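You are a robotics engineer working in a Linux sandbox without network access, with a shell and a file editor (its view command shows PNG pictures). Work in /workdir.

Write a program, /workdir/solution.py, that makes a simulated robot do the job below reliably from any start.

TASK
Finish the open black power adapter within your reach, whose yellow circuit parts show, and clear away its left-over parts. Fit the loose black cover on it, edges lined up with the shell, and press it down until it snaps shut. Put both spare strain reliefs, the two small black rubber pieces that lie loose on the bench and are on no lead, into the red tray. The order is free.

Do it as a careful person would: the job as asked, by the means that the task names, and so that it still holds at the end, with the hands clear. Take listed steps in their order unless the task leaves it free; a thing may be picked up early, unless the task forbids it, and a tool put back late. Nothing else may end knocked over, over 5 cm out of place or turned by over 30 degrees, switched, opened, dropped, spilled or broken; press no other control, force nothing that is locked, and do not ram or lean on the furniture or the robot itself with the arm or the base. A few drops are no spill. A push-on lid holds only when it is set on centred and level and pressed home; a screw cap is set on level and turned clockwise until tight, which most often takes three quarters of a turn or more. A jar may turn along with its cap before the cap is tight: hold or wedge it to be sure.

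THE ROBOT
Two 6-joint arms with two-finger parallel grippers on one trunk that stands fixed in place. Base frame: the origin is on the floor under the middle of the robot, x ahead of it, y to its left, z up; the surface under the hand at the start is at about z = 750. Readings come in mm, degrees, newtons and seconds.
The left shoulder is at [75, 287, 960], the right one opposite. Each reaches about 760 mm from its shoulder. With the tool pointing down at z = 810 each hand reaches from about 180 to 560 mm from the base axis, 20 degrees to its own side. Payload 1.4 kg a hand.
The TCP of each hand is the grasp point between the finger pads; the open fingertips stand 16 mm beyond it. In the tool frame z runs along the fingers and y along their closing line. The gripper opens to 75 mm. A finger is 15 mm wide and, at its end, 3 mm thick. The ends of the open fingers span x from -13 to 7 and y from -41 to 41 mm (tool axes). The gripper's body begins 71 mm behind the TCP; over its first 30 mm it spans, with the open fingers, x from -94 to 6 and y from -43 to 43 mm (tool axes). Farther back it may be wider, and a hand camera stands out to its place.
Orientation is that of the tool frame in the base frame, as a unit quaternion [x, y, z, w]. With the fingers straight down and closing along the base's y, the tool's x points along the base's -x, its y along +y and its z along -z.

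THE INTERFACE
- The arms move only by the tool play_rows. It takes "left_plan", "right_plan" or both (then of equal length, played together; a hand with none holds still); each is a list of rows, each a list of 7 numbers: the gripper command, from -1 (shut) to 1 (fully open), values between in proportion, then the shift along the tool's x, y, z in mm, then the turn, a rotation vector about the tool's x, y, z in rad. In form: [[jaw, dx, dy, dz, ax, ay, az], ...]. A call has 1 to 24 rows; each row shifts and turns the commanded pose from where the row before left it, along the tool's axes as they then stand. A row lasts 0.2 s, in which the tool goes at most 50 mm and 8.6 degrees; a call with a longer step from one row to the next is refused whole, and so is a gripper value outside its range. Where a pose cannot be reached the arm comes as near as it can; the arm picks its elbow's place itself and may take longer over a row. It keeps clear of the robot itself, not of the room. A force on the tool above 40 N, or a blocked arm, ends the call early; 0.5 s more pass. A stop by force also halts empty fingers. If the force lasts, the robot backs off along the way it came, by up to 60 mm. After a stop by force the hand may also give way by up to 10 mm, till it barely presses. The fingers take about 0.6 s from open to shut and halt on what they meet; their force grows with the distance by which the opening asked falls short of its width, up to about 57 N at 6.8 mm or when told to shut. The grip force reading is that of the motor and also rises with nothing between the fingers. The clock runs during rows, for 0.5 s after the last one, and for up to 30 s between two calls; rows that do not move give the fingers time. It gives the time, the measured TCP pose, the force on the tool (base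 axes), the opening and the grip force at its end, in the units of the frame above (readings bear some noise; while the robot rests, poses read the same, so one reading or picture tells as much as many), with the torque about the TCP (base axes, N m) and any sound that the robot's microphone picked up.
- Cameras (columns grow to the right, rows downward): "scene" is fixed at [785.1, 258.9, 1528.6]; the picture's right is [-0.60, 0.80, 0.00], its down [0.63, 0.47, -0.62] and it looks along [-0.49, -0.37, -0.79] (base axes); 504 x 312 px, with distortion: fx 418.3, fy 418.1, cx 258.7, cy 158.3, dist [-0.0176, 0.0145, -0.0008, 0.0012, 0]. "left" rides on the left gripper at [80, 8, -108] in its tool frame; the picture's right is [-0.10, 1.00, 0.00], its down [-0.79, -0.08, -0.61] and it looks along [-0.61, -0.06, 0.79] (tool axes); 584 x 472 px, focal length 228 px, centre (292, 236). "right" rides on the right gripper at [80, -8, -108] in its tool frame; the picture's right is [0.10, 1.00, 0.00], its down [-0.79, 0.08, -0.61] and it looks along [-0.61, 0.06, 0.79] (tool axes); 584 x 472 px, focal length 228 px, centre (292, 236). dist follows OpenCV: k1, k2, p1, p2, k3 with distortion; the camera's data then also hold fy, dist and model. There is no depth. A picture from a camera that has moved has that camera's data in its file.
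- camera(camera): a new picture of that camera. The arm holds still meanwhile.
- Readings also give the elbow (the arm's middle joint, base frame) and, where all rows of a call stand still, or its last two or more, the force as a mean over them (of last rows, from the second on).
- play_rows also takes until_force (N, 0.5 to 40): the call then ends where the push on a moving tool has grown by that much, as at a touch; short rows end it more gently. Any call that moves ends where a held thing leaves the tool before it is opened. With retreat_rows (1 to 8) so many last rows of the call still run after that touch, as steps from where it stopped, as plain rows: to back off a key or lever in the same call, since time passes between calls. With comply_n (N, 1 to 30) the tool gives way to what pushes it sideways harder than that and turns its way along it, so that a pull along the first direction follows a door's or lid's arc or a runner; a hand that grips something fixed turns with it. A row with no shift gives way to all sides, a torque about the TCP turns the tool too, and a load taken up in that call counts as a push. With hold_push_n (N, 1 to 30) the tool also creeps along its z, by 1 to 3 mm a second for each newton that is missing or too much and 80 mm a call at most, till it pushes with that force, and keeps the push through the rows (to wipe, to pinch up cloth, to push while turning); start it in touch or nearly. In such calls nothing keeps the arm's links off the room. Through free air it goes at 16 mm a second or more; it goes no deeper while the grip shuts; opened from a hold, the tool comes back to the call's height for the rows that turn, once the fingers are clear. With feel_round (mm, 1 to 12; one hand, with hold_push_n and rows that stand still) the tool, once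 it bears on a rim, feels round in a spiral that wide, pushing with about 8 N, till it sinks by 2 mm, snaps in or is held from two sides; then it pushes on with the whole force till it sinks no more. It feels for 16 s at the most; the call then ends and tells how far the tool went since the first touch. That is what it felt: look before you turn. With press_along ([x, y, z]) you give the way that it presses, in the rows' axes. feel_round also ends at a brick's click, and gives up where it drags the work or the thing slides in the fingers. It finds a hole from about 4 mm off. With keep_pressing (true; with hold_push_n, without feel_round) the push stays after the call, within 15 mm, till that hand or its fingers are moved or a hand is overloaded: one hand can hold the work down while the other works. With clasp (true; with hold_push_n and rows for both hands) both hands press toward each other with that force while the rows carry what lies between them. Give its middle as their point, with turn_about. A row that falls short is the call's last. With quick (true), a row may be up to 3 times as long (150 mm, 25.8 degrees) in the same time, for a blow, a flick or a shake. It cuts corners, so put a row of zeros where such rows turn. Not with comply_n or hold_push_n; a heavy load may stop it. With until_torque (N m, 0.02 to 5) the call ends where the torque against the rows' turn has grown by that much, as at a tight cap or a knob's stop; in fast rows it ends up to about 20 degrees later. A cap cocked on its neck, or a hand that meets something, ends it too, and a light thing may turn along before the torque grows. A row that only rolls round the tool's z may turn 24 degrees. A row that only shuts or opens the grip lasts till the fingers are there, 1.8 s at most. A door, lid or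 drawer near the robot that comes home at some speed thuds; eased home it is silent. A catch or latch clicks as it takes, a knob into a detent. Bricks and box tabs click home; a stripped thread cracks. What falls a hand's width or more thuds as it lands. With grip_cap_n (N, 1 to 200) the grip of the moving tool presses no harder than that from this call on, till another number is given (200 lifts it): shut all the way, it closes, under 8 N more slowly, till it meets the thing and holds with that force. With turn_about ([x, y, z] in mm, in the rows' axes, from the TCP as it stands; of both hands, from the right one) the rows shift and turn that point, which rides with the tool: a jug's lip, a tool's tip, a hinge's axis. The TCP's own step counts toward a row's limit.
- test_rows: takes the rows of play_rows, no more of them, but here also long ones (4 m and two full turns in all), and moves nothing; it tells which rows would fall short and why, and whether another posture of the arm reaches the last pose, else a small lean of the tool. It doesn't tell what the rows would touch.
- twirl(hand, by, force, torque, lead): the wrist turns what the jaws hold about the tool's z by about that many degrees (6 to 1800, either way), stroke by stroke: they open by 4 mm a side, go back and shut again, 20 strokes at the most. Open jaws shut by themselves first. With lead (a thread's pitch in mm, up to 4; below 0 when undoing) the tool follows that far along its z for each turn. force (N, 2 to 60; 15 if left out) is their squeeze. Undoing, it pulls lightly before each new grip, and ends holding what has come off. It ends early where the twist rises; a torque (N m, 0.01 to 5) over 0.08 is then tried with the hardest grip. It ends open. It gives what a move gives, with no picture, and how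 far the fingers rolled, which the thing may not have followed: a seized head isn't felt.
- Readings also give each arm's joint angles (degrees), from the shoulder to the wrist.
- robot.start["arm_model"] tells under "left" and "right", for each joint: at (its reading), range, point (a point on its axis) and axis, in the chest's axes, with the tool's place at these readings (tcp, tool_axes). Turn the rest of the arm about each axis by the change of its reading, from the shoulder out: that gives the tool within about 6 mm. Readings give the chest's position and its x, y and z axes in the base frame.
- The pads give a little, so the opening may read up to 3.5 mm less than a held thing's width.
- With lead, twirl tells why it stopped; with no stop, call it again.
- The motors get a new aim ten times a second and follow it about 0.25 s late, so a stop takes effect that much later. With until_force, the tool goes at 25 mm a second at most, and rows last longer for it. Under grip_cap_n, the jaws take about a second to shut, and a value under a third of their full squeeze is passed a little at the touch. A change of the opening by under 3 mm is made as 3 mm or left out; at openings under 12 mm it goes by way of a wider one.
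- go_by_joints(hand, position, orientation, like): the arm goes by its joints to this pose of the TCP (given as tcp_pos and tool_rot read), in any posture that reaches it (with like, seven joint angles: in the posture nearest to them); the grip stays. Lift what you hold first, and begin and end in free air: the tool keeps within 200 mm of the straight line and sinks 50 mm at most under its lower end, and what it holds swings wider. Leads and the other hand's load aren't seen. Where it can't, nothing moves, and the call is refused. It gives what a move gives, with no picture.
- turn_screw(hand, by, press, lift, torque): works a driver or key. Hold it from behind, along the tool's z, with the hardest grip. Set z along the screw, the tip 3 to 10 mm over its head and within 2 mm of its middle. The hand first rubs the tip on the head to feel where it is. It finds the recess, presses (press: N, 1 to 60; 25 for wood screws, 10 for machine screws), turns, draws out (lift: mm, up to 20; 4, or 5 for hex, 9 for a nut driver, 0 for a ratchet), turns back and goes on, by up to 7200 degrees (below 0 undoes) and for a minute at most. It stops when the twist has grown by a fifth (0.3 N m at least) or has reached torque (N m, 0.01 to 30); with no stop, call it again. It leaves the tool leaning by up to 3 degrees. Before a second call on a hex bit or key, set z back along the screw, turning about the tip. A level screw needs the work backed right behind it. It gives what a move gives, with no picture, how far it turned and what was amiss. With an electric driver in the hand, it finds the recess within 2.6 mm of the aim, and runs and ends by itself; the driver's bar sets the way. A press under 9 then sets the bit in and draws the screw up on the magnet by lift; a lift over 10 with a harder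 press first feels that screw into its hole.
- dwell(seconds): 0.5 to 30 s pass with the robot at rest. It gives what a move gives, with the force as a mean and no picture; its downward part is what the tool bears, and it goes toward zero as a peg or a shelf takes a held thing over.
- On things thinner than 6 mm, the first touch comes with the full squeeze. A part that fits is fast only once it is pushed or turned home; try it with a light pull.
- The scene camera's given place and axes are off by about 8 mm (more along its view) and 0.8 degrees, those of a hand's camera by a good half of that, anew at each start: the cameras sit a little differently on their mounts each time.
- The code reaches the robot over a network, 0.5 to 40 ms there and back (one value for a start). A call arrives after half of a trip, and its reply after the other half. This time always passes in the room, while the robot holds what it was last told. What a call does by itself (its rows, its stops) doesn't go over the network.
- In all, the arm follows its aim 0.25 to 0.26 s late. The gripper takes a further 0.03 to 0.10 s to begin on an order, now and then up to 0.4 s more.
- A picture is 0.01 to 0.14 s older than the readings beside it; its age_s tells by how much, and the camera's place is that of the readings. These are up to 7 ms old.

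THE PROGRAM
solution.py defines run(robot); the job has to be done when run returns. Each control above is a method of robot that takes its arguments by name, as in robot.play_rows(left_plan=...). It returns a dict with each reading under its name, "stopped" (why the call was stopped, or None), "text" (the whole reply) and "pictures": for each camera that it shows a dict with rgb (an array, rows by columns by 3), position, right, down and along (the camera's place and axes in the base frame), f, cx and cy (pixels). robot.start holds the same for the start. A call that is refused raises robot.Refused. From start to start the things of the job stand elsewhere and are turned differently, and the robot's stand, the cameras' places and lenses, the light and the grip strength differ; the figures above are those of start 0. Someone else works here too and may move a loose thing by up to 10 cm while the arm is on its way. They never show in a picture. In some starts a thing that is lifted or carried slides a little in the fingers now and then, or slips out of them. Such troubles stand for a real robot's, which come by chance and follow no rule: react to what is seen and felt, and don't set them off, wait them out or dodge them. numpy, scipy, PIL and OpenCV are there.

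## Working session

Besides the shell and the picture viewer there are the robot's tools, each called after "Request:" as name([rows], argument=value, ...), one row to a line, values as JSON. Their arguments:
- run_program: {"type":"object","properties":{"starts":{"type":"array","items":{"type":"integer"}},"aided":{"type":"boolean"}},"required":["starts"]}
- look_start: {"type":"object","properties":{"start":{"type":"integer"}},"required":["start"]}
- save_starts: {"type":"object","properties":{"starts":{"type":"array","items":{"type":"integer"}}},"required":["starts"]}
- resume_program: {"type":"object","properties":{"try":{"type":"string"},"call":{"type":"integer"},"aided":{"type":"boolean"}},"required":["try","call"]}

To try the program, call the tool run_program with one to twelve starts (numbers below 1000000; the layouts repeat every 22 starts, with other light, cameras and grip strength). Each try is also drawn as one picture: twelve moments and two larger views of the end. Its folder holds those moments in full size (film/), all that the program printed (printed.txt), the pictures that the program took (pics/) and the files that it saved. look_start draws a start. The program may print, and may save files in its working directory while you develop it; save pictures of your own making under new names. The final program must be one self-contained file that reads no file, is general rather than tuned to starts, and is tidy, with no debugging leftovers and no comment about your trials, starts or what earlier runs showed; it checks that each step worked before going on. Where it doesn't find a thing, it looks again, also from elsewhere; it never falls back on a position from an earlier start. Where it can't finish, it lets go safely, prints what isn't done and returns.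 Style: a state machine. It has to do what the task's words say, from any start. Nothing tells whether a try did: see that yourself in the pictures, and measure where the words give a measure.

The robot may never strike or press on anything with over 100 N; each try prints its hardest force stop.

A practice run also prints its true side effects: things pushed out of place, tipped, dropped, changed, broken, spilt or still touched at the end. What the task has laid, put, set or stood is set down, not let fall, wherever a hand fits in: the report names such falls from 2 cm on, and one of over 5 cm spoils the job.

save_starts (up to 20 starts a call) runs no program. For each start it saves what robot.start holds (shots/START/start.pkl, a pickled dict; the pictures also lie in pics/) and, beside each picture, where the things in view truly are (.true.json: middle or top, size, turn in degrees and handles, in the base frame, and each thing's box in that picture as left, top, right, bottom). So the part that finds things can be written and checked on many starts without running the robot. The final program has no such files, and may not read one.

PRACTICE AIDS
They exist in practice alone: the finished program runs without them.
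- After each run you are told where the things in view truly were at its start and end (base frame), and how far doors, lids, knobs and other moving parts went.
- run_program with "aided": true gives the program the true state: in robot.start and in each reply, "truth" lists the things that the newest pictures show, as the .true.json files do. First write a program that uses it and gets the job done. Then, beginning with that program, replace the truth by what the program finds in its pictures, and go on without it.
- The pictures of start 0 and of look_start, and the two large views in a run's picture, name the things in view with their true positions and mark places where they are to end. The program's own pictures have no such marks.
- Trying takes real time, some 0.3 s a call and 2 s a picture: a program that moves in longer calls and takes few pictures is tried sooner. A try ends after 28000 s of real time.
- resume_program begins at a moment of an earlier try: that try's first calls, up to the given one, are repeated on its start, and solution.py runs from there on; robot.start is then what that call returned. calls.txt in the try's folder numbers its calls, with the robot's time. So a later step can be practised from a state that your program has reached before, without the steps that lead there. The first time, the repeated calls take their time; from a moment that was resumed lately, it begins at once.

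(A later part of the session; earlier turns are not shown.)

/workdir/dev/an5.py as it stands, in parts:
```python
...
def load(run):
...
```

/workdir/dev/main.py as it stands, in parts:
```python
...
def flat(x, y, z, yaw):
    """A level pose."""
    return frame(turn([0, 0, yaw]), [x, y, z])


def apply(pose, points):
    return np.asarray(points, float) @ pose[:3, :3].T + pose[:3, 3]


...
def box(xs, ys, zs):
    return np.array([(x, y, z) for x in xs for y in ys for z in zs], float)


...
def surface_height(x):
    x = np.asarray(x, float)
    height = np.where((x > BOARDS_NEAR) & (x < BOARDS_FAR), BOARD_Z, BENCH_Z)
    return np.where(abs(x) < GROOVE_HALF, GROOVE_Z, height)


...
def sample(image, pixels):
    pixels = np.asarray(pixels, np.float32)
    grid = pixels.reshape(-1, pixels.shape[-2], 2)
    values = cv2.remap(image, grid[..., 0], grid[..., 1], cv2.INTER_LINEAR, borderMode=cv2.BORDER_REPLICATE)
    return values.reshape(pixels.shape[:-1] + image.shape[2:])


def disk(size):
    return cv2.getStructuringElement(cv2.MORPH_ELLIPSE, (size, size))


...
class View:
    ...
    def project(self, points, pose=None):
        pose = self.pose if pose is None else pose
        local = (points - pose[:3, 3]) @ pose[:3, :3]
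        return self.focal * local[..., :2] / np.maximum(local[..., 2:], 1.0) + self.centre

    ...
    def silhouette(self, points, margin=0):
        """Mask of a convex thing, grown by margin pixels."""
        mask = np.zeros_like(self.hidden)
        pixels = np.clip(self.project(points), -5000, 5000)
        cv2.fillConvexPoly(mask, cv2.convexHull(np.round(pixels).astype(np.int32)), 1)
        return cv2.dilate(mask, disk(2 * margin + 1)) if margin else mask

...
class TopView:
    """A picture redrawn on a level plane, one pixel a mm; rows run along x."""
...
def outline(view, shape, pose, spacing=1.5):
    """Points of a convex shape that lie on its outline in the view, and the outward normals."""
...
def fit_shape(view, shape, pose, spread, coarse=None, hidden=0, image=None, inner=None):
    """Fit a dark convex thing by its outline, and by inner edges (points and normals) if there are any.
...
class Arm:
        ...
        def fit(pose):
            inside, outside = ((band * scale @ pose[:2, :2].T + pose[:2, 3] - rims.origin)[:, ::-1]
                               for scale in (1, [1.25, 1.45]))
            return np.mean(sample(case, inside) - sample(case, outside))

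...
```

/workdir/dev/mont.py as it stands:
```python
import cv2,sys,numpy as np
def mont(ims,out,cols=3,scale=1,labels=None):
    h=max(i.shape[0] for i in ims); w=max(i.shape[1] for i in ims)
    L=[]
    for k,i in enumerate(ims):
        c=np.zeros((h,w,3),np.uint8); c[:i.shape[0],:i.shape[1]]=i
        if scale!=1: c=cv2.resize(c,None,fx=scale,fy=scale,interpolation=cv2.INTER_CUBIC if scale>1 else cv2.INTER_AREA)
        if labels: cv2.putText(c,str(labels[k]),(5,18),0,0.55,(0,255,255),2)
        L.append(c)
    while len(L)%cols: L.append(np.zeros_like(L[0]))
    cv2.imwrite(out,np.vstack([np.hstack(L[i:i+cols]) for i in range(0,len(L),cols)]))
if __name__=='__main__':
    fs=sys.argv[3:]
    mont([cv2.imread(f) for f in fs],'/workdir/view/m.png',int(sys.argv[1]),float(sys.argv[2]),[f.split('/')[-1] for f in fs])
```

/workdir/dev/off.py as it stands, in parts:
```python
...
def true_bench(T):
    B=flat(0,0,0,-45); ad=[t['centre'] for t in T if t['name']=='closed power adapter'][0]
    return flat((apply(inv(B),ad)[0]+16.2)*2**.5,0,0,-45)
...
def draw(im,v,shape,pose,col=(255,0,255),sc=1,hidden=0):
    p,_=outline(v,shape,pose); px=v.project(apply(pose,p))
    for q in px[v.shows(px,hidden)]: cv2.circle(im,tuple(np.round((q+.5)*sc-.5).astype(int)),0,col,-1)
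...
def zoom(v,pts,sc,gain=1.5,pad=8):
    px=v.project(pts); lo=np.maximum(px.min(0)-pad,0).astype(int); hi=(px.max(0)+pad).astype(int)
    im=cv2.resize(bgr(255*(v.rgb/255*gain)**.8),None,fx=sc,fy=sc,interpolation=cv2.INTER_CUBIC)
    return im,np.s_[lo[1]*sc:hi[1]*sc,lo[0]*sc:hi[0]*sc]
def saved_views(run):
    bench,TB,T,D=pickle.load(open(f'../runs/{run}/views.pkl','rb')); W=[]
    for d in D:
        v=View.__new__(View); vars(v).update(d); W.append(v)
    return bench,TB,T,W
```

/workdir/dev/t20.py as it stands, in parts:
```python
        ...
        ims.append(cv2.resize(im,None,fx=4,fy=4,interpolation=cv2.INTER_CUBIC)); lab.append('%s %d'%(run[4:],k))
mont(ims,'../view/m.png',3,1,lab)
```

View /workdir/view/m.png

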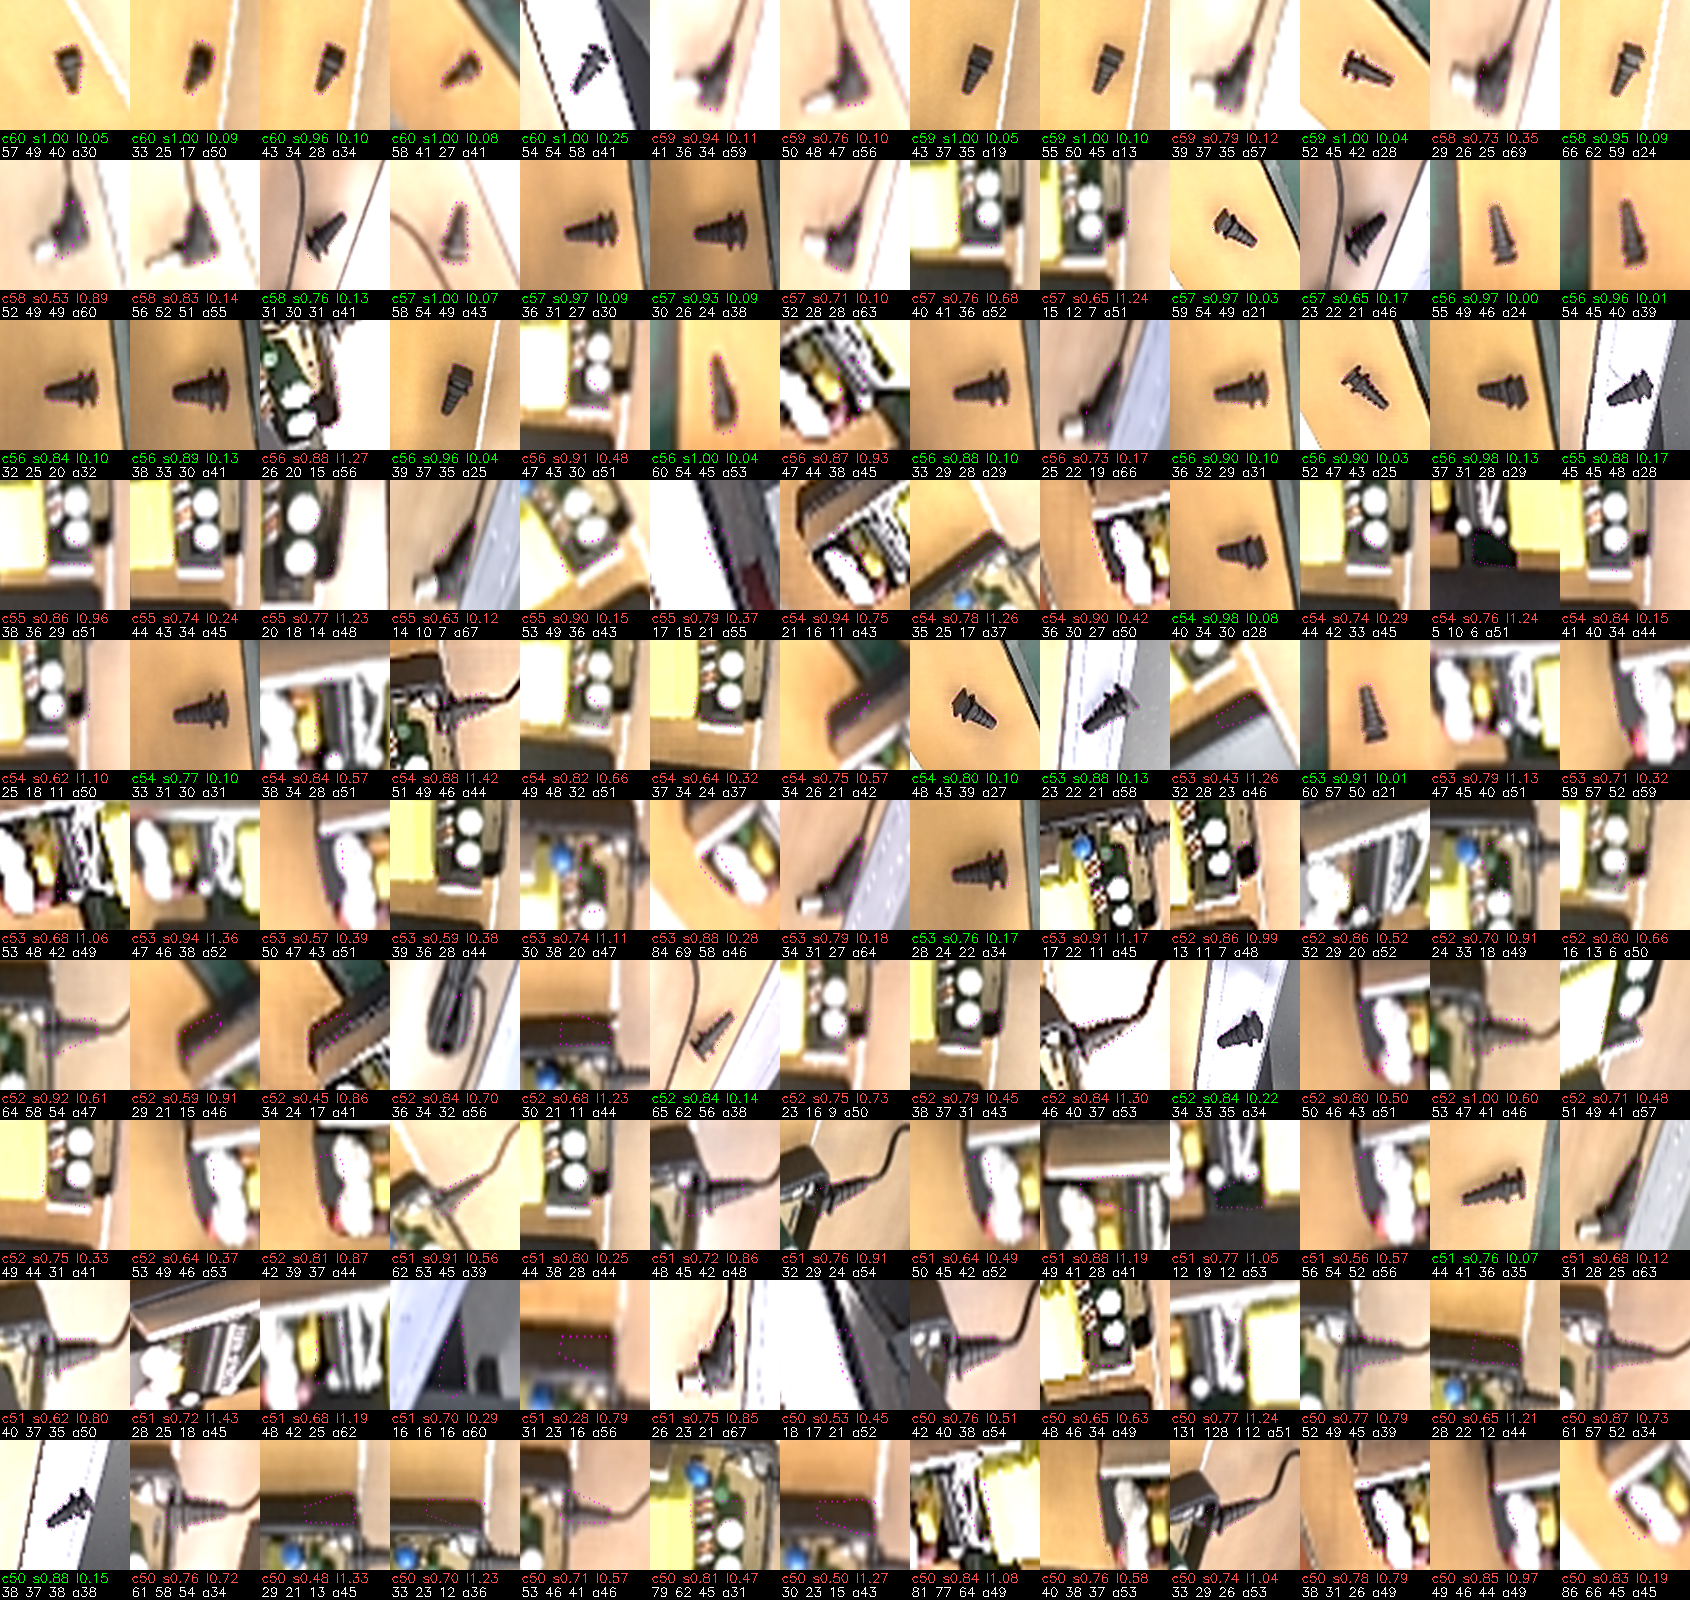

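```bash
cd /workdir/dev; cat > rel.py <<'E'
from off import *
RELIEF = np.array([(x, r * np.cos(a), r * np.sin(a) - 0.1 * x)
                   for x, r in ((-10.3, 5.0), (-5.5, 5.0), (10.3, 2.3)) for a in np.radians(range(0, 360, 20))])
RELIEF_HEIGHT = 4.0

def brightness(rgb):
    return np.log(0.4 * rgb[..., 0] + 0.6 * rgb[..., 1] + 8).astype(np.float32)

def dips(light, window):
    return cv2.morphologyEx(light, cv2.MORPH_BLACKHAT, window)

def fit_relief(view, image, spot):
    shifts = box(range(-5, 6), range(-5, 6), [0])[:, None]
    found = []
    for yaw in range(0, 360, 15):
        pose = flat(*spot, yaw)
        points, normals = outline(view, RELIEF, pose)
        pixels = view.project(apply(pose, points) + shifts)
        rise = sample(image, pixels + 1.8 * normals) - sample(image, pixels - 0.8 * normals)
        contrast = np.clip(rise, -30, 60).mean(axis=1)
        found.append((contrast.max(), flat(*(spot + shifts[contrast.argmax(), 0]), yaw)))
    c, pose = max(found, key=lambda fit: fit[0])
    return (*fit_shape(view, RELIEF, pose, [2, 2, 0, 0, 0, 10], image=image), c)

def alone(view, pose):
    x, y, z = np.int32(pose[:3, 3])
    top = TopView(view, z, (x - 30, x + 31), (y - 130, y + 131))
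    light = brightness(top.rgb)
    dark = np.ma.median(np.ma.array(light, mask=~top.valid), axis=1).filled(0)[:, None] - light
    thin = np.minimum(dark, dips(light, disk(11)))
    u, v = np.moveaxis((np.dstack([top.x, top.y]) - pose[:2, 3]) @ pose[:2, :2], -1, 0)
    radius = np.hypot(u, v).astype(int)
    own = sample(view.silhouette(apply(pose, RELIEF), 3), top.pixels) > 0
    lead = max(np.percentile([thin[(radius == r) & (side * u > abs(v))].max() for r in range(13, 28)], 20) for side in (1, -1))
    ring = (cv2.dilate(np.uint8(own), disk(11)) > 0) & ~own
    return lead, np.mean(dark[ring] > 0.6), top.valid[radius < 22].mean()

def cands(view):
    top = TopView(view, 757, xs=(-200, 260))
    soft = cv2.GaussianBlur(np.minimum(dips(brightness(top.rgb), np.ones((1, 35), np.uint8)), 0.8) * top.valid, (0, 0), 3.5)
    peaks = (soft == cv2.dilate(soft, disk(15))) & (soft > 0.18) & (cv2.erode(np.uint8(top.valid), disk(21)) > 0)
    image = 100 * brightness(view.rgb * view.gain)
    out = []
    for cell in np.argwhere(peaks):
        eye = view.pose[:3, 3]; p = np.r_[cell + top.origin, 757.]
        z = surface_height(p[0]) + RELIEF_HEIGHT
        spot = eye + (p - eye) * (z - eye[2]) / (757 - eye[2])
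        ang = np.degrees(np.arctan2(norm((spot - eye)[:2]), eye[2] - z))
        if ang > 60: continue
        pose, sup, c = fit_relief(view, image, spot)
        col = sample(view.rgb, view.project(apply(pose, box((-7, -4, -1, 2), (-1.5, 0, 1.5), [0])))) * view.gain
        out.append(dict(pose=pose, sup=sup, c=c, soft=soft[tuple(cell)], col=np.median(col, 0), lead=alone(view, pose), ang=ang, dist=norm(spot - eye)))
    return out
if __name__=='__main__':
  A=[]
  for run in ('032_start12','032_start15','032_start37','032_start20','032_start7'):
    bench,TB,T,W=saved_views(run)
    R_=[apply(inv(TB),t['centre']) for t in T if t['name']=='spare strain relief']
    for k,v in enumerate(W):
        t0=time.time(); C=cands(v)
        for c in C:
            p=c['pose'][:3,3]; c['true']=any(abs(p[0]-r[0])<5 and abs(p[1]-r[1])<28 for r in R_); c['run']=run; c['k']=k
            im,sl=zoom(v,apply(c['pose'],box((-20,20),(-20,20),[0])),3,pad=2); draw(im,v,RELIEF,c['pose'],sc=3); c['im']=cv2.resize(im[sl],(130,130)) if im[sl].size else np.zeros((130,130,3),np.uint8)
        A+=C
  print(len(A), time.time()-t0)
  pickle.dump(A,open('A.pkl','wb'))
E
python3 rel.py; cat > t21.py <<'E'
from off import *
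A=pickle.load(open('A.pkl','rb'))
A.sort(key=lambda c:-c['c']*c['sup'])
print(sum(c['true'] for c in A), sum(c['true'] and c['c']>48 and c['lead'][0]<.3 and c['lead'][1]<.15 for c in A))
A=[c for c in A if (c['true'] and not (c['c']>48 and c['lead'][0]<.3 and c['lead'][1]<.15)) or (not c['true'] and c['lead'][0]<.6 and c['lead'][1]<.3)]
ims=[]
for c in A[:104]:
    im=np.vstack([c['im'],np.zeros((44,130,3),np.uint8)])
    cv2.putText(im,'c%d s%.2f p%.2f'%(c['c'],c['sup'],c['soft']),(1,142),0,.42,(0,255,0) if c['true'] else (80,80,255),1)
    cv2.putText(im,'%d %d %d a%d'%(*c['col'],c['ang']),(1,156),0,.42,(255,255,255),1)
    cv2.putText(im,'l%.2f r%.2f x%d'%(*c['lead'][:2],c['pose'][0,3]),(1,170),0,.42,(255,255,255),1); ims.append(im)
mont(ims,'../view/m.png',13)
E
python3 t21.py
```

```text
1081 1.7016055583953857
58 30
```

View /workdir/view/m.png

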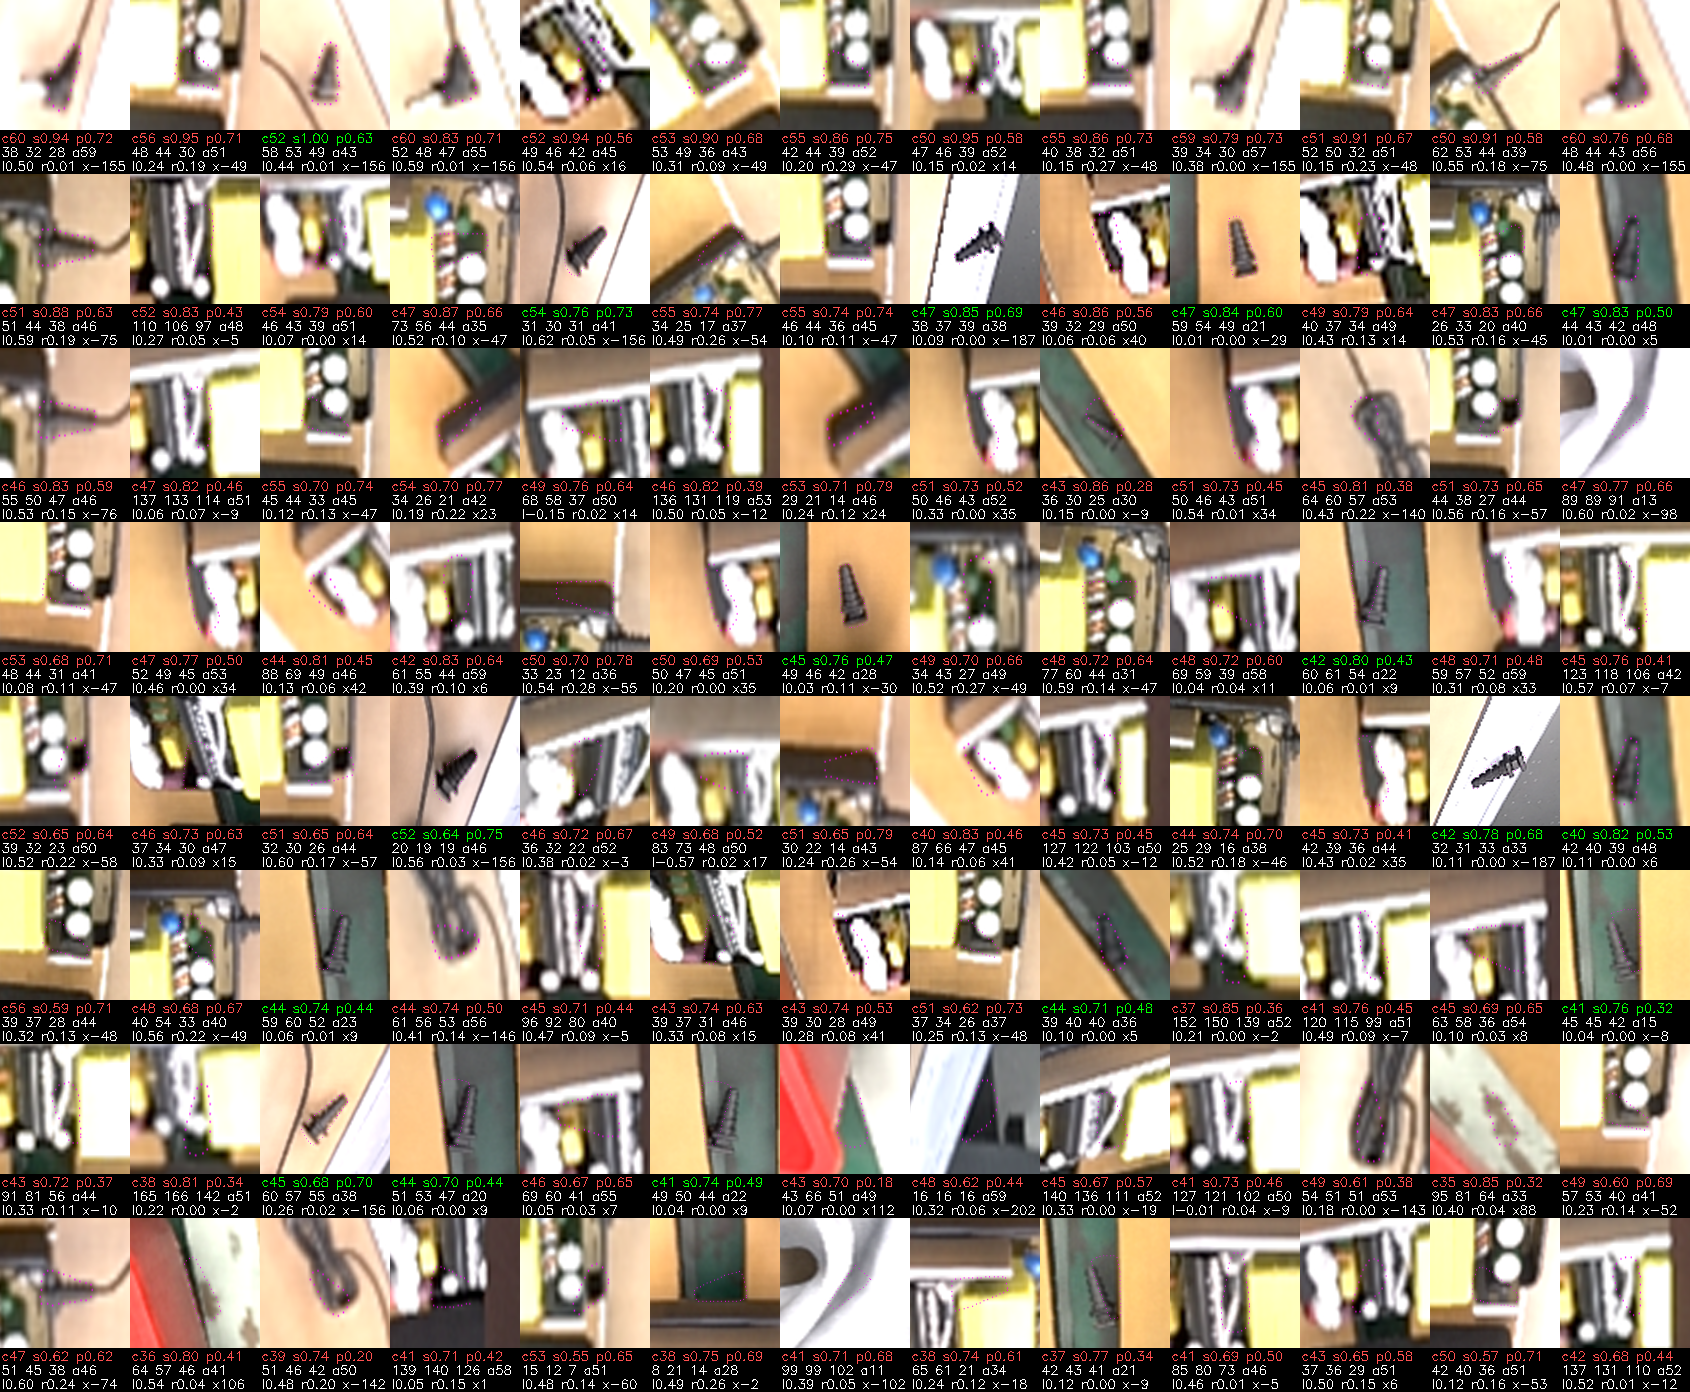

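```bash
cd /workdir/dev; python3 - <<'E'
s=open('rel.py').read()
a=s.index('def alone'); b=s.index('def cands')
s=s[:a]+'''def alone(view, pose):
    x, y, z = np.int32(pose[:3, 3])
    top = TopView(view, z, (x - 32, x + 33), (y - 150, y + 151))
    light = brightness(top.rgb)
    dark = np.ma.median(np.ma.array(light, mask=~top.valid), axis=1).filled(0)[:, None] - light
    thin = np.minimum(dark, dips(light, disk(11)))
    u, v = np.moveaxis((np.dstack([top.x, top.y]) - pose[:2, 3]) @ pose[:2, :2], -1, 0)
    lead = max(np.percentile([thin[(abs(side * u - r) < 0.8) & (abs(v) < 0.45 * r - 2.5)].max() for r in range(13, 28)], 20) for side in (1, -1))
    own = sample(view.silhouette(apply(pose, RELIEF), 3), top.pixels)
    ring = (cv2.dilate(own, disk(15)) > own) & top.valid
    return lead, np.mean(abs(dark[ring]) > 0.55), top.valid[np.hypot(u, v) < 22].mean()

'''+s[b:]
open('rel.py','w').write(s)
E
python3 rel.py; cat > t21.py <<'E'
from off import *
A=pickle.load(open('A.pkl','rb'))
A.sort(key=lambda c:-c['c']*c['sup'])
good=lambda c:c['c']>48 and c['lead'][0]<.15 and c['lead'][1]<.08
print(sum(c['true'] for c in A), sum(c['true'] and good(c) for c in A))
A=[c for c in A if (c['true'] and not good(c)) or (not c['true'] and c['lead'][1]<.25 and c['col'].max()<110)]
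ims=[]
for c in A[:78]:
    im=np.vstack([c['im'],np.zeros((44,130,3),np.uint8)])
    cv2.putText(im,'c%d s%.2f p%.2f'%(c['c'],c['sup'],c['soft']),(1,142),0,.42,(0,255,0) if c['true'] else (80,80,255),1)
    cv2.putText(im,'%d %d %d a%d'%(*c['col'],c['ang']),(1,156),0,.42,(255,255,255),1)
    cv2.putText(im,'l%.2f r%.2f x%d'%(*c['lead'][:2],c['pose'][0,3]),(1,170),0,.42,(255,255,255),1); ims.append(im)
mont(ims,'../view/m.png',13)
E
python3 t21.py
```

```text
1081 1.8138575553894043
58 29
```

View /workdir/view/m.png

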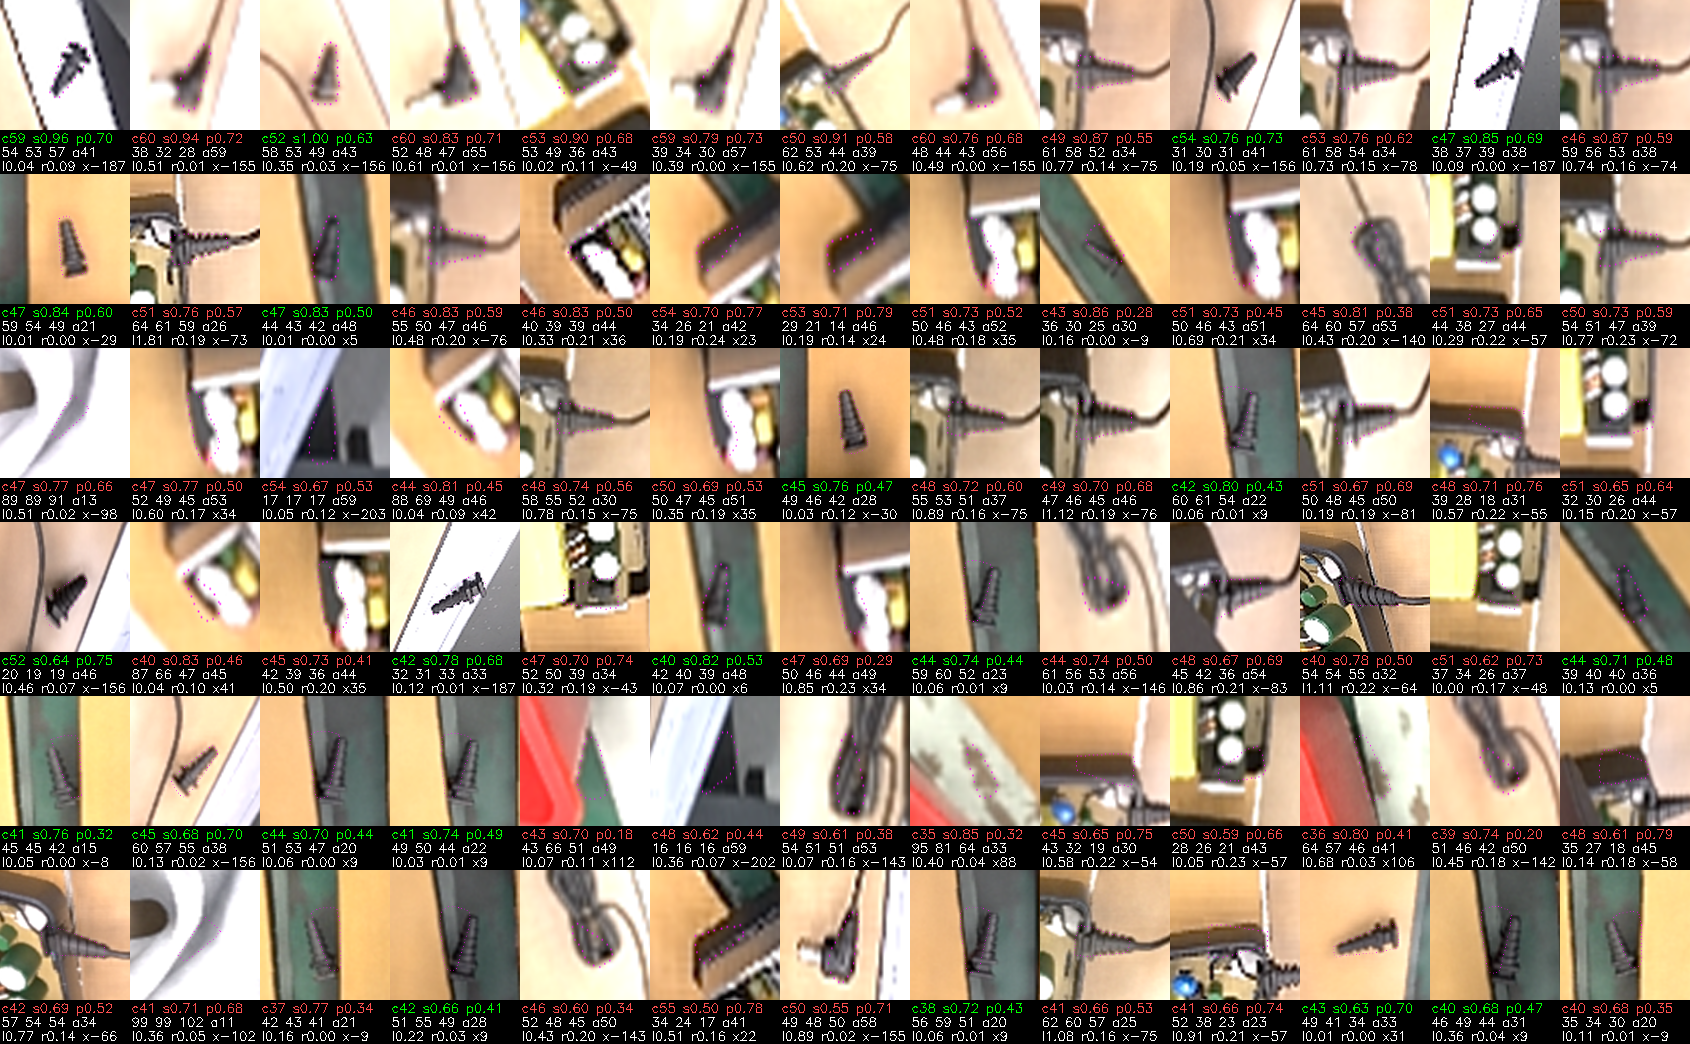

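```bash
cd /workdir/dev; python3 - <<'E'
s=open('rel.py').read()
a=s.index('    lead = max('); b=s.index('def cands')
s=s[:a]+'''    lead, back = (np.percentile([thin[(abs(side * u - r) < 0.8) & (abs(v) < 0.45 * r - 2.5)].max() for r in range(13, 28)], 20) for side in (1, -1))
    own = sample(view.silhouette(apply(pose, RELIEF), 2), top.pixels)
    ring = (cv2.dilate(own, disk(9)) > own) & top.valid
    return lead, np.mean(abs(dark[ring]) > 0.75), back, top.valid[np.hypot(u, v) < 22].mean()

'''+s[b:]
s=s.replace("col=np.median(col, 0)","col=np.percentile(col, 70, 0)")
a=s.index("if __name__")
s=s[:a]+'''if __name__=='__main__':
  A=[]; S=pickle.load(open('starts.pkl','rb')); D=[]
  for run in ('032_start12','032_start15','032_start37','032_start20','032_start7'):
    bench,TB,T,W=saved_views(run); D.append((run,TB,T,W))
  for s in (S if isinstance(S,dict) else range(len(S))):
    B,T,W=S[s]; D.append((s,true_bench(T),T,W[:2]))
  for run,TB,T,W in D:
    R_=[apply(inv(TB),t['centre']) for t in T if t['name']=='spare strain relief']
    ad=[apply(inv(TB),t['centre']) for t in T if t['name']=='closed power adapter'][0]
    for k,v in enumerate(W):
        t0=time.time(); C=cands(v)
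        for c in C:
            p=c['pose'][:3,3]; c['true']=any(abs(p[0]-r[0])<6 and abs(p[1]-r[1])<33 for r in R_); c['run']=run; c['k']=k
            c['in']=abs(p[0]-ad[0])<62 and abs(p[1]-ad[1])<60
            im,sl=zoom(v,apply(c['pose'],box((-20,20),(-20,20),[0])),3,pad=2); draw(im,v,RELIEF,c['pose'],sc=3); c['im']=cv2.resize(im[sl],(130,130)) if im[sl].size else np.zeros((130,130,3),np.uint8)
        A+=C
  print(len(A), time.time()-t0)
  pickle.dump(A,open('A.pkl','wb'))
'''
open('rel.py','w').write(s)
E
time python3 rel.py; cat > t21.py <<'E'
from off import *
A=pickle.load(open('A.pkl','rb'))
A.sort(key=lambda c:-c['c']*c['sup'])
good=lambda c:c['c']>36 and c['sup']>.55 and c['lead'][0]<.3 and c['lead'][1]<.12 and c['lead'][2]<.7 and c['col'].max()<95 and c['pose'][0,3]>-197
print(sum(c['true'] for c in A), sum(c['true'] and good(c) for c in A))
A=[c for c in A if (c['true'] and not good(c))]+[c for c in A if (not c['true'] and good(c))]
print(len(A))
ims=[]
for c in A[:104]:
    im=np.vstack([c['im'],np.zeros((58,130,3),np.uint8)])
    cv2.putText(im,'c%d s%.2f p%.2f'%(c['c'],c['sup'],c['soft']),(1,142),0,.42,(0,255,0) if c['true'] else (80,80,255),1)
    cv2.putText(im,'%d %d %d a%d'%(*c['col'],c['ang']),(1,156),0,.42,(255,255,255),1)
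    cv2.putText(im,'l%.2f r%.2f b%.2f'%c['lead'][:3],(1,170),0,.42,(255,255,255),1)
    cv2.putText(im,'x%d d%d %s'%(c['pose'][0,3],c['dist'],str(c['run'])[-2:]),(1,184),0,.42,(255,255,255),1); ims.append(im)
mont(ims,'../view/m.png',13)
E
python3 t21.py
```

```text
3598 1.4205143451690674
182 166
148
real	4m14.685s
user	4m7.138s
sys	0m21.940s
```

View /workdir/view/m.png

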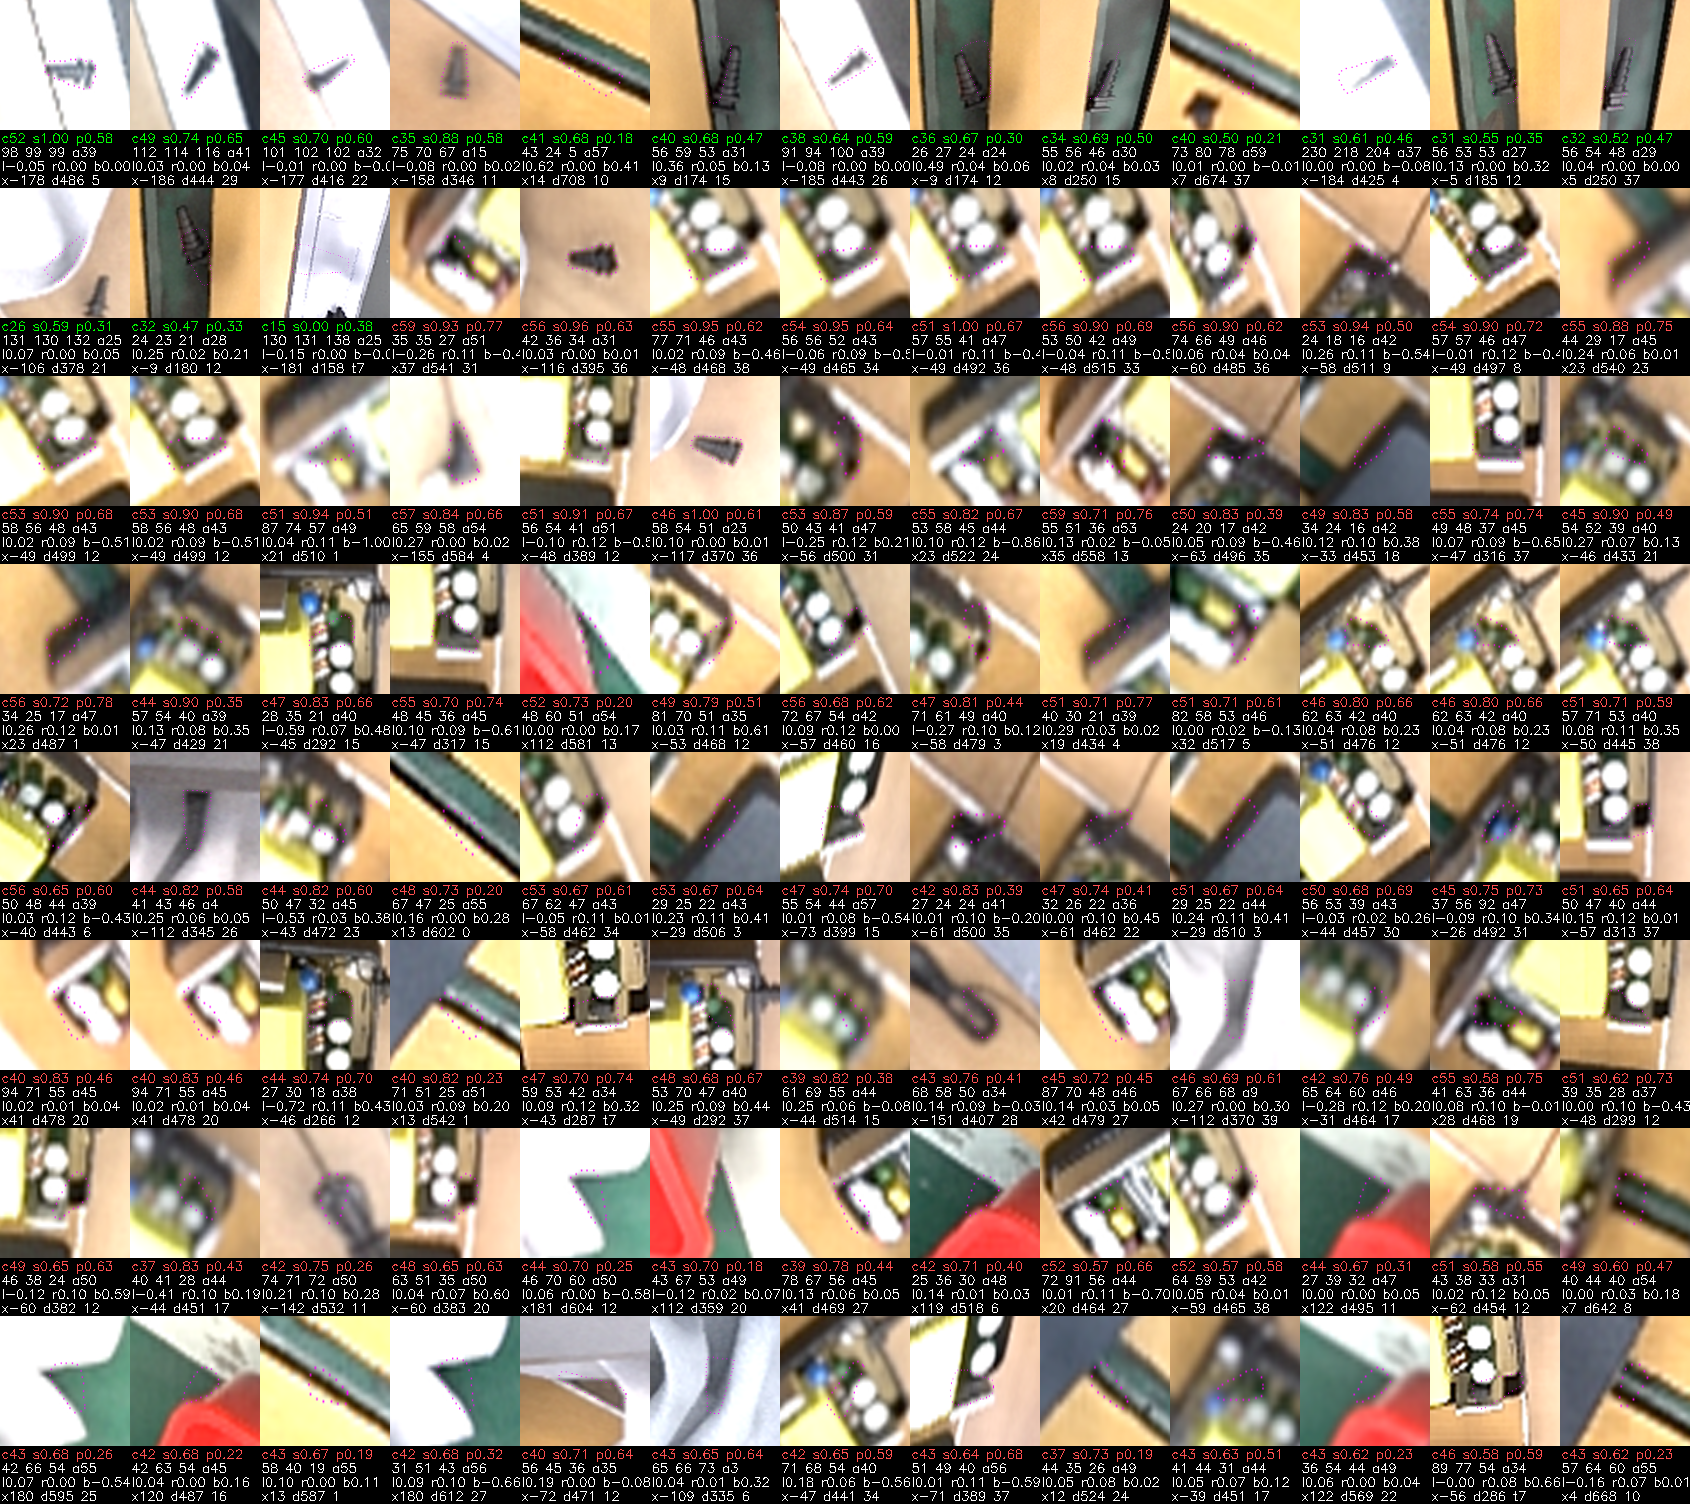

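```bash
cd /workdir/dev; cat > t22.py <<'E'
from off import *
S=pickle.load(open('starts.pkl','rb'))
for s in range(22):
    B,T,W=S[s]
    a=[u for u in T if u['name']=='closed power adapter'][0]
    for t in T:
        if 'wire' in t['name']:
            print(s,t['name'],np.int32(apply(inv(flat(*a['centre'][:2], 756, a['yaw'] + 90)), t['corners']).round()).tolist() if 'corners' in t else t, t.get('top_z',0)-756); break
print(set(t['name'] for s in range(40) for t in S[s][1]))
E
python3 t22.py; ls ../runs; for r in 028 029 030 031; do echo $r; head -c 1500 ../runs/${r}_*/printed.txt; done
```

```text
{'aluminium profile', 'desk fan', 'closed power adapter', 'output lead', 'barrel plug', 'coiled lead', 'white rag', 'desk fan cord', 'strain relief', 'red reject tray', 'desk fan vanes', 'adapter cover', 'spare strain relief', 'plug lead'}
003_start0
004_start1
004_start2
005_start12
005_start19
005_start4
005_start9
006_start0
007_start0
008_start0
009_start1
009_start2
010_start0
011_start1
011_start3
012_start3
013_start3
014_start3
015_start11
015_start6
016_start3
017_start3
018_start3
019_start3
020_start3
021_start3
022_start3
023_start3
024_start3
025_start3
026_start3
027_start3
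028_start3
029_start3
030_start3
031_start3
032_start12
032_start15
032_start20
032_start37
032_start7
028
 shell [-0.  -0.6 -0. ] 0.9 tip [-42.1 -33.5  18.6] ([[-33, -25, 19], [-31, -15, 9], [-48, -16, 17], [-39, -28, 22]], 22.0)
8
 shell [0.  0.1 0. ] 0.94 tip [-41.8 -33.3  19.5] ([[-33, -25, 19], [-31, -15, 9], [-48, -16, 17], [-39, -28, 22]], 22.0)
CALL low 12
57.2
 shell [ 0.4  3.  -1.6] 0.86 tip [-41.6 -29.   19.6] ([[-34, -25, 19], [-31, -15, 9], [-48, -16, 17], [-40, -28, 21]], 22.0)
 shell [-0.  -0.  -0.3] 1.0 tip [-41.1 -38.   19.5] ([[-34, -25, 19], [-31, -15, 9], [-48, -16, 17], [-40, -28, 21]], 22.0)
   #17 play_rows: stopped in row 3 (left hand): the held thing left the tool; the commanded pose is now the measured one
51.0
 shell [ 0.1 -0.2 -0.3] 1.0 tip [-41.8 -26.   19.8] ([[-34, -21, 21], [-31, -14, 9], [-48, -16, 17], [-40, -25, 22]], 23.0)
 shell [-0.  -0.4 -0.2] 1.0 tip [-41.2 -38.1  19.8] ([[-34, -24, 20], [-31, -14, 9], [-48, -16, 17], [-41, -27, 21]], 22.0)
45.6
 shell [ 0.2 -2.3  0.2] 1.0 tip [-42.2 -20.5  19.8] ([[-31, -15, 12], [-31, -14, 9], [-48, -15, 17], [-48, -15, 17]], 24.0)
 shell [-1.9 -8.6  0.2] 0.52 tip [-40.  -25.8  19.9] ([[-33, -21, 18], [-31, -14, 9], [-48, -17, 18], [-41, -25, 20]], 22.0)
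 shell [-0.3 -0.5 -0.1] 0.47 tip [-40.7 -25.7  48. ] ([[-33, -23, 17], [-31, -14, 9], [-48, -17, 18], [-42, -26, 19]], 21.0)
CALL end 26
029
shell [-17.3   0.9 756.    0.    0.    5.4] 0.8382352941176471 cover [-12.  102.1 756.1  -0.1  -0.1  -0. ] 0.865546218487395 ([[-33, -23, 17], [-31, -14, 9], [-48, -17, 18], [-42, -26, 19]], 21.0)
lean 16
grip 57.5 [-1.7  0.1 -3.  -0.2  0.4  0. ]
  look slip [-0.   0.1 -0.1] 0.86 shell [ 0.  1. -0.] 0.64 rel [15.6 98.5 44.6 -0.1 -0.3 -5.4] ([[-33, -23, 17], [-31, -14, 9], [-48, -17, 18], [-42, -26, 19]], 21.0)
  look slip [-0.  -0.1 -0. ] 0.66 shell [-0.1 -3.4 -0. ] 1.00 rel [-0.5  4.6 42.8  0.5 -0.5  0.4] ([[-33, -23, 17], [-31, -14, 9], [-48, -17, 18], [-42, -26, 19]], 21.0)
7
  look slip [ 0.  -0.  -0.3] 0.61 shell [ 0.  -0.4  0. ] 1.00 rel [ 0.3  0.9 37.   0.5 -0.3  0.3] ([[-33, -23, 17], [-31, -14, 9], [-48, -17, 18], [-42, -26, 19]], 21.0)
CALL above 30
[ 0.3  0.8 37.   0.5 -0.3  0.3] 0.4
[ 0.5  0.5 37.   0.5 -0.3  0.3] 1.6
[ 0.8  0.9 37.1  0.5 -0.4  0.3] 0.4
[-0.3  0.5 34.9  0.5 -0.3  0.3] 0.5
[-0.3 -0.2 34.7  0.2 -0.3  0.2] 1.5
[-0.3 -0.1 34.6  0.2 -0.3  0.2] 0.4
[-0.3  0.4 34.3  0.2 -0.3  0.3] 1.3
[-0.2 -0.1 34.3  0.2 -0.3  0.3] 0.3
[-0.   0.  33.3  0.2 -0.3  0.2] 0.1
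[-0.5 -0.4 30.   0.   0.2  0.1] 0.2
[ 2.2 -0.5 30.1  0.1 -0.2  0.1] 1.1
[ 1.5  0.2 28.2  0.1 -0.1  0.1] 0.5
[-0.8 -0.2 24.7  0.1  0.1  0.1] 0.2
  look slip [0.  0.  0.4] 0.60 shell [0. 0. 0.] 0.00 rel [-1.  -0.1 24.4  0.2  0.6  0.1] None
[-0.6 -0.2 24.1  0.2  0.5  0.1] 1.5
[-0.6  0.1 24.   0.2  0.5  0. ] 0.7
[-0.5 -0.  23.7  0.2  0.5  0. ] 0.9
[-0.3  0.1 23.7  0.2  0.4  0. ] 0.3
[ 0.4  1.1 23.6  0.2  0.030
None
  look slip [0.1 0.  0.3] 0.63 shell [-0.   0.7 -0. ] 1.00 rel [-1.5 -1.2 24.5  0.2  0.7 -0.1]
7
  look slip [-0.1 -0.1 -0.1] 0.75 shell [-0.  1. -0.] 0.98 rel [-0.1 -0.9 26.   0.2  0.3 -0. ]
15
  look slip [-0.   0.   0.1] 0.75 shell [ 0.   0.4 -0. ] 0.98 rel [-0.2 -0.7 25.8  0.2  0.4  0. ]
CALL low 57
[430  37 773] t1 [769 778] [485  12 772] t0 [756 788] [485  12 787] t4 [774 801]
free [-0.2 -0.3 22.1 -2.4 -2.7 -0.2] 0.6644518272425249 [430  37 773] t1 [769 778] [485  12 772] t0 [756 788] [485  12 787] t4 [774 801]
touch [ 1.1  0.5 40.9]
10 [-0.   0.9 38.3] [-11.4  -3.3   7.8] [430  37 773] t4 [768 778] [485  12 772] t0 [756 788] [484  12 787] t4 [774 800]
   #82 play_rows: heard: snap
20 [-0.1 -0.8 32.5] [ 3.3  0.6 17.1] [430  37 773] t1 [769 778] [485  12 772] t0 [756 788] [485  12 784] t0 [774 793]
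28 [-1.9 -0.5 29.2] [ 2.3  0.3 24.7] [430  37 774] t1 [769 778] [485  12 772] t0 [756 788] [485  12 784] t0 [774 793]
[430  37 774] t1 [769 778] [485  12 772] t0 [756 788] [485  12 784] t0 [774 793]
free [-0.4  0.4 18.4  0.2 -0.1 -0.2] 0.6953125
031
go 18 shell [-0.  -0.1 -0.2] 0.88 tip [-44.  -31.1  21.4] F 0.7 ([[-33, -25, 19], [-31, -15, 9], [-48, -16, 17], [-39, -28, 22]], 22.0)
go 0 shell [ 0.  0. -0.] 0.88 tip [-44.  -31.1  21.4] F -0.2 ([[-33, -25, 19], [-31, -15, 9], [-48, -16, 17], [-39, -28, 22]], 22.0)
CALL low 23
w52 shell [ 0.  -0.3  0. ] 0.88 tip [-44.1 -19.6  21.4] F -0.8 ([[-31, -15, 9], [-34, -9, 22], [-48, -16, 17], [-48, -16, 17]], 27.0)
w75 shell [-0.   0.3  0.1] 0.88 tip [-44.1 -31.   21.4] F -0.4 ([[-31, -15, 9], [-34, -9, 22], [-48, -16, 17], [-48, -16, 17]], 27.0)
w43 shell [-0.  -0.5  0.1] 0.99 tip [-44.1 -14.7  21.4] F -0.3 ([[-31, -15, 9], [-34, -9, 22], [-47, -17, 17], [-47, -17, 17]], 28.0)
w75 shell [-0.   0.4 -0.1] 0.88 tip [-44.  -31.   21.3] F -1.4 ([[-31, -15, 9], [-34, -9, 22], [-48, -16, 17], [-48, -16, 17]], 27.0)
w43 shell [ 0.  -0.4  0.1] 0.99 tip [-44.2 -14.7  21.4] F 0.1 ([[-31, -15, 9], [-34, -9, 22], [-47, -17, 17], [-47, -17, 17]], 28.0)
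up shell [-0.   0.3  0. ] 0.87 tip [-44.2 -14.9  45.7] F -0.1 ([[-31, -15, 9], [-34, -9, 22], [-47, -17, 17], [-47, -17, 17]], 28.0)
side shell [ 4.5 -0.5 -0.4] 0.33 tip [-46.8  15.   50.6] F -0.4 ([[-31, -15, 9], [-34, -9, 22], [-47, -17, 17], [-47, -17, 17]], 28.0)
```

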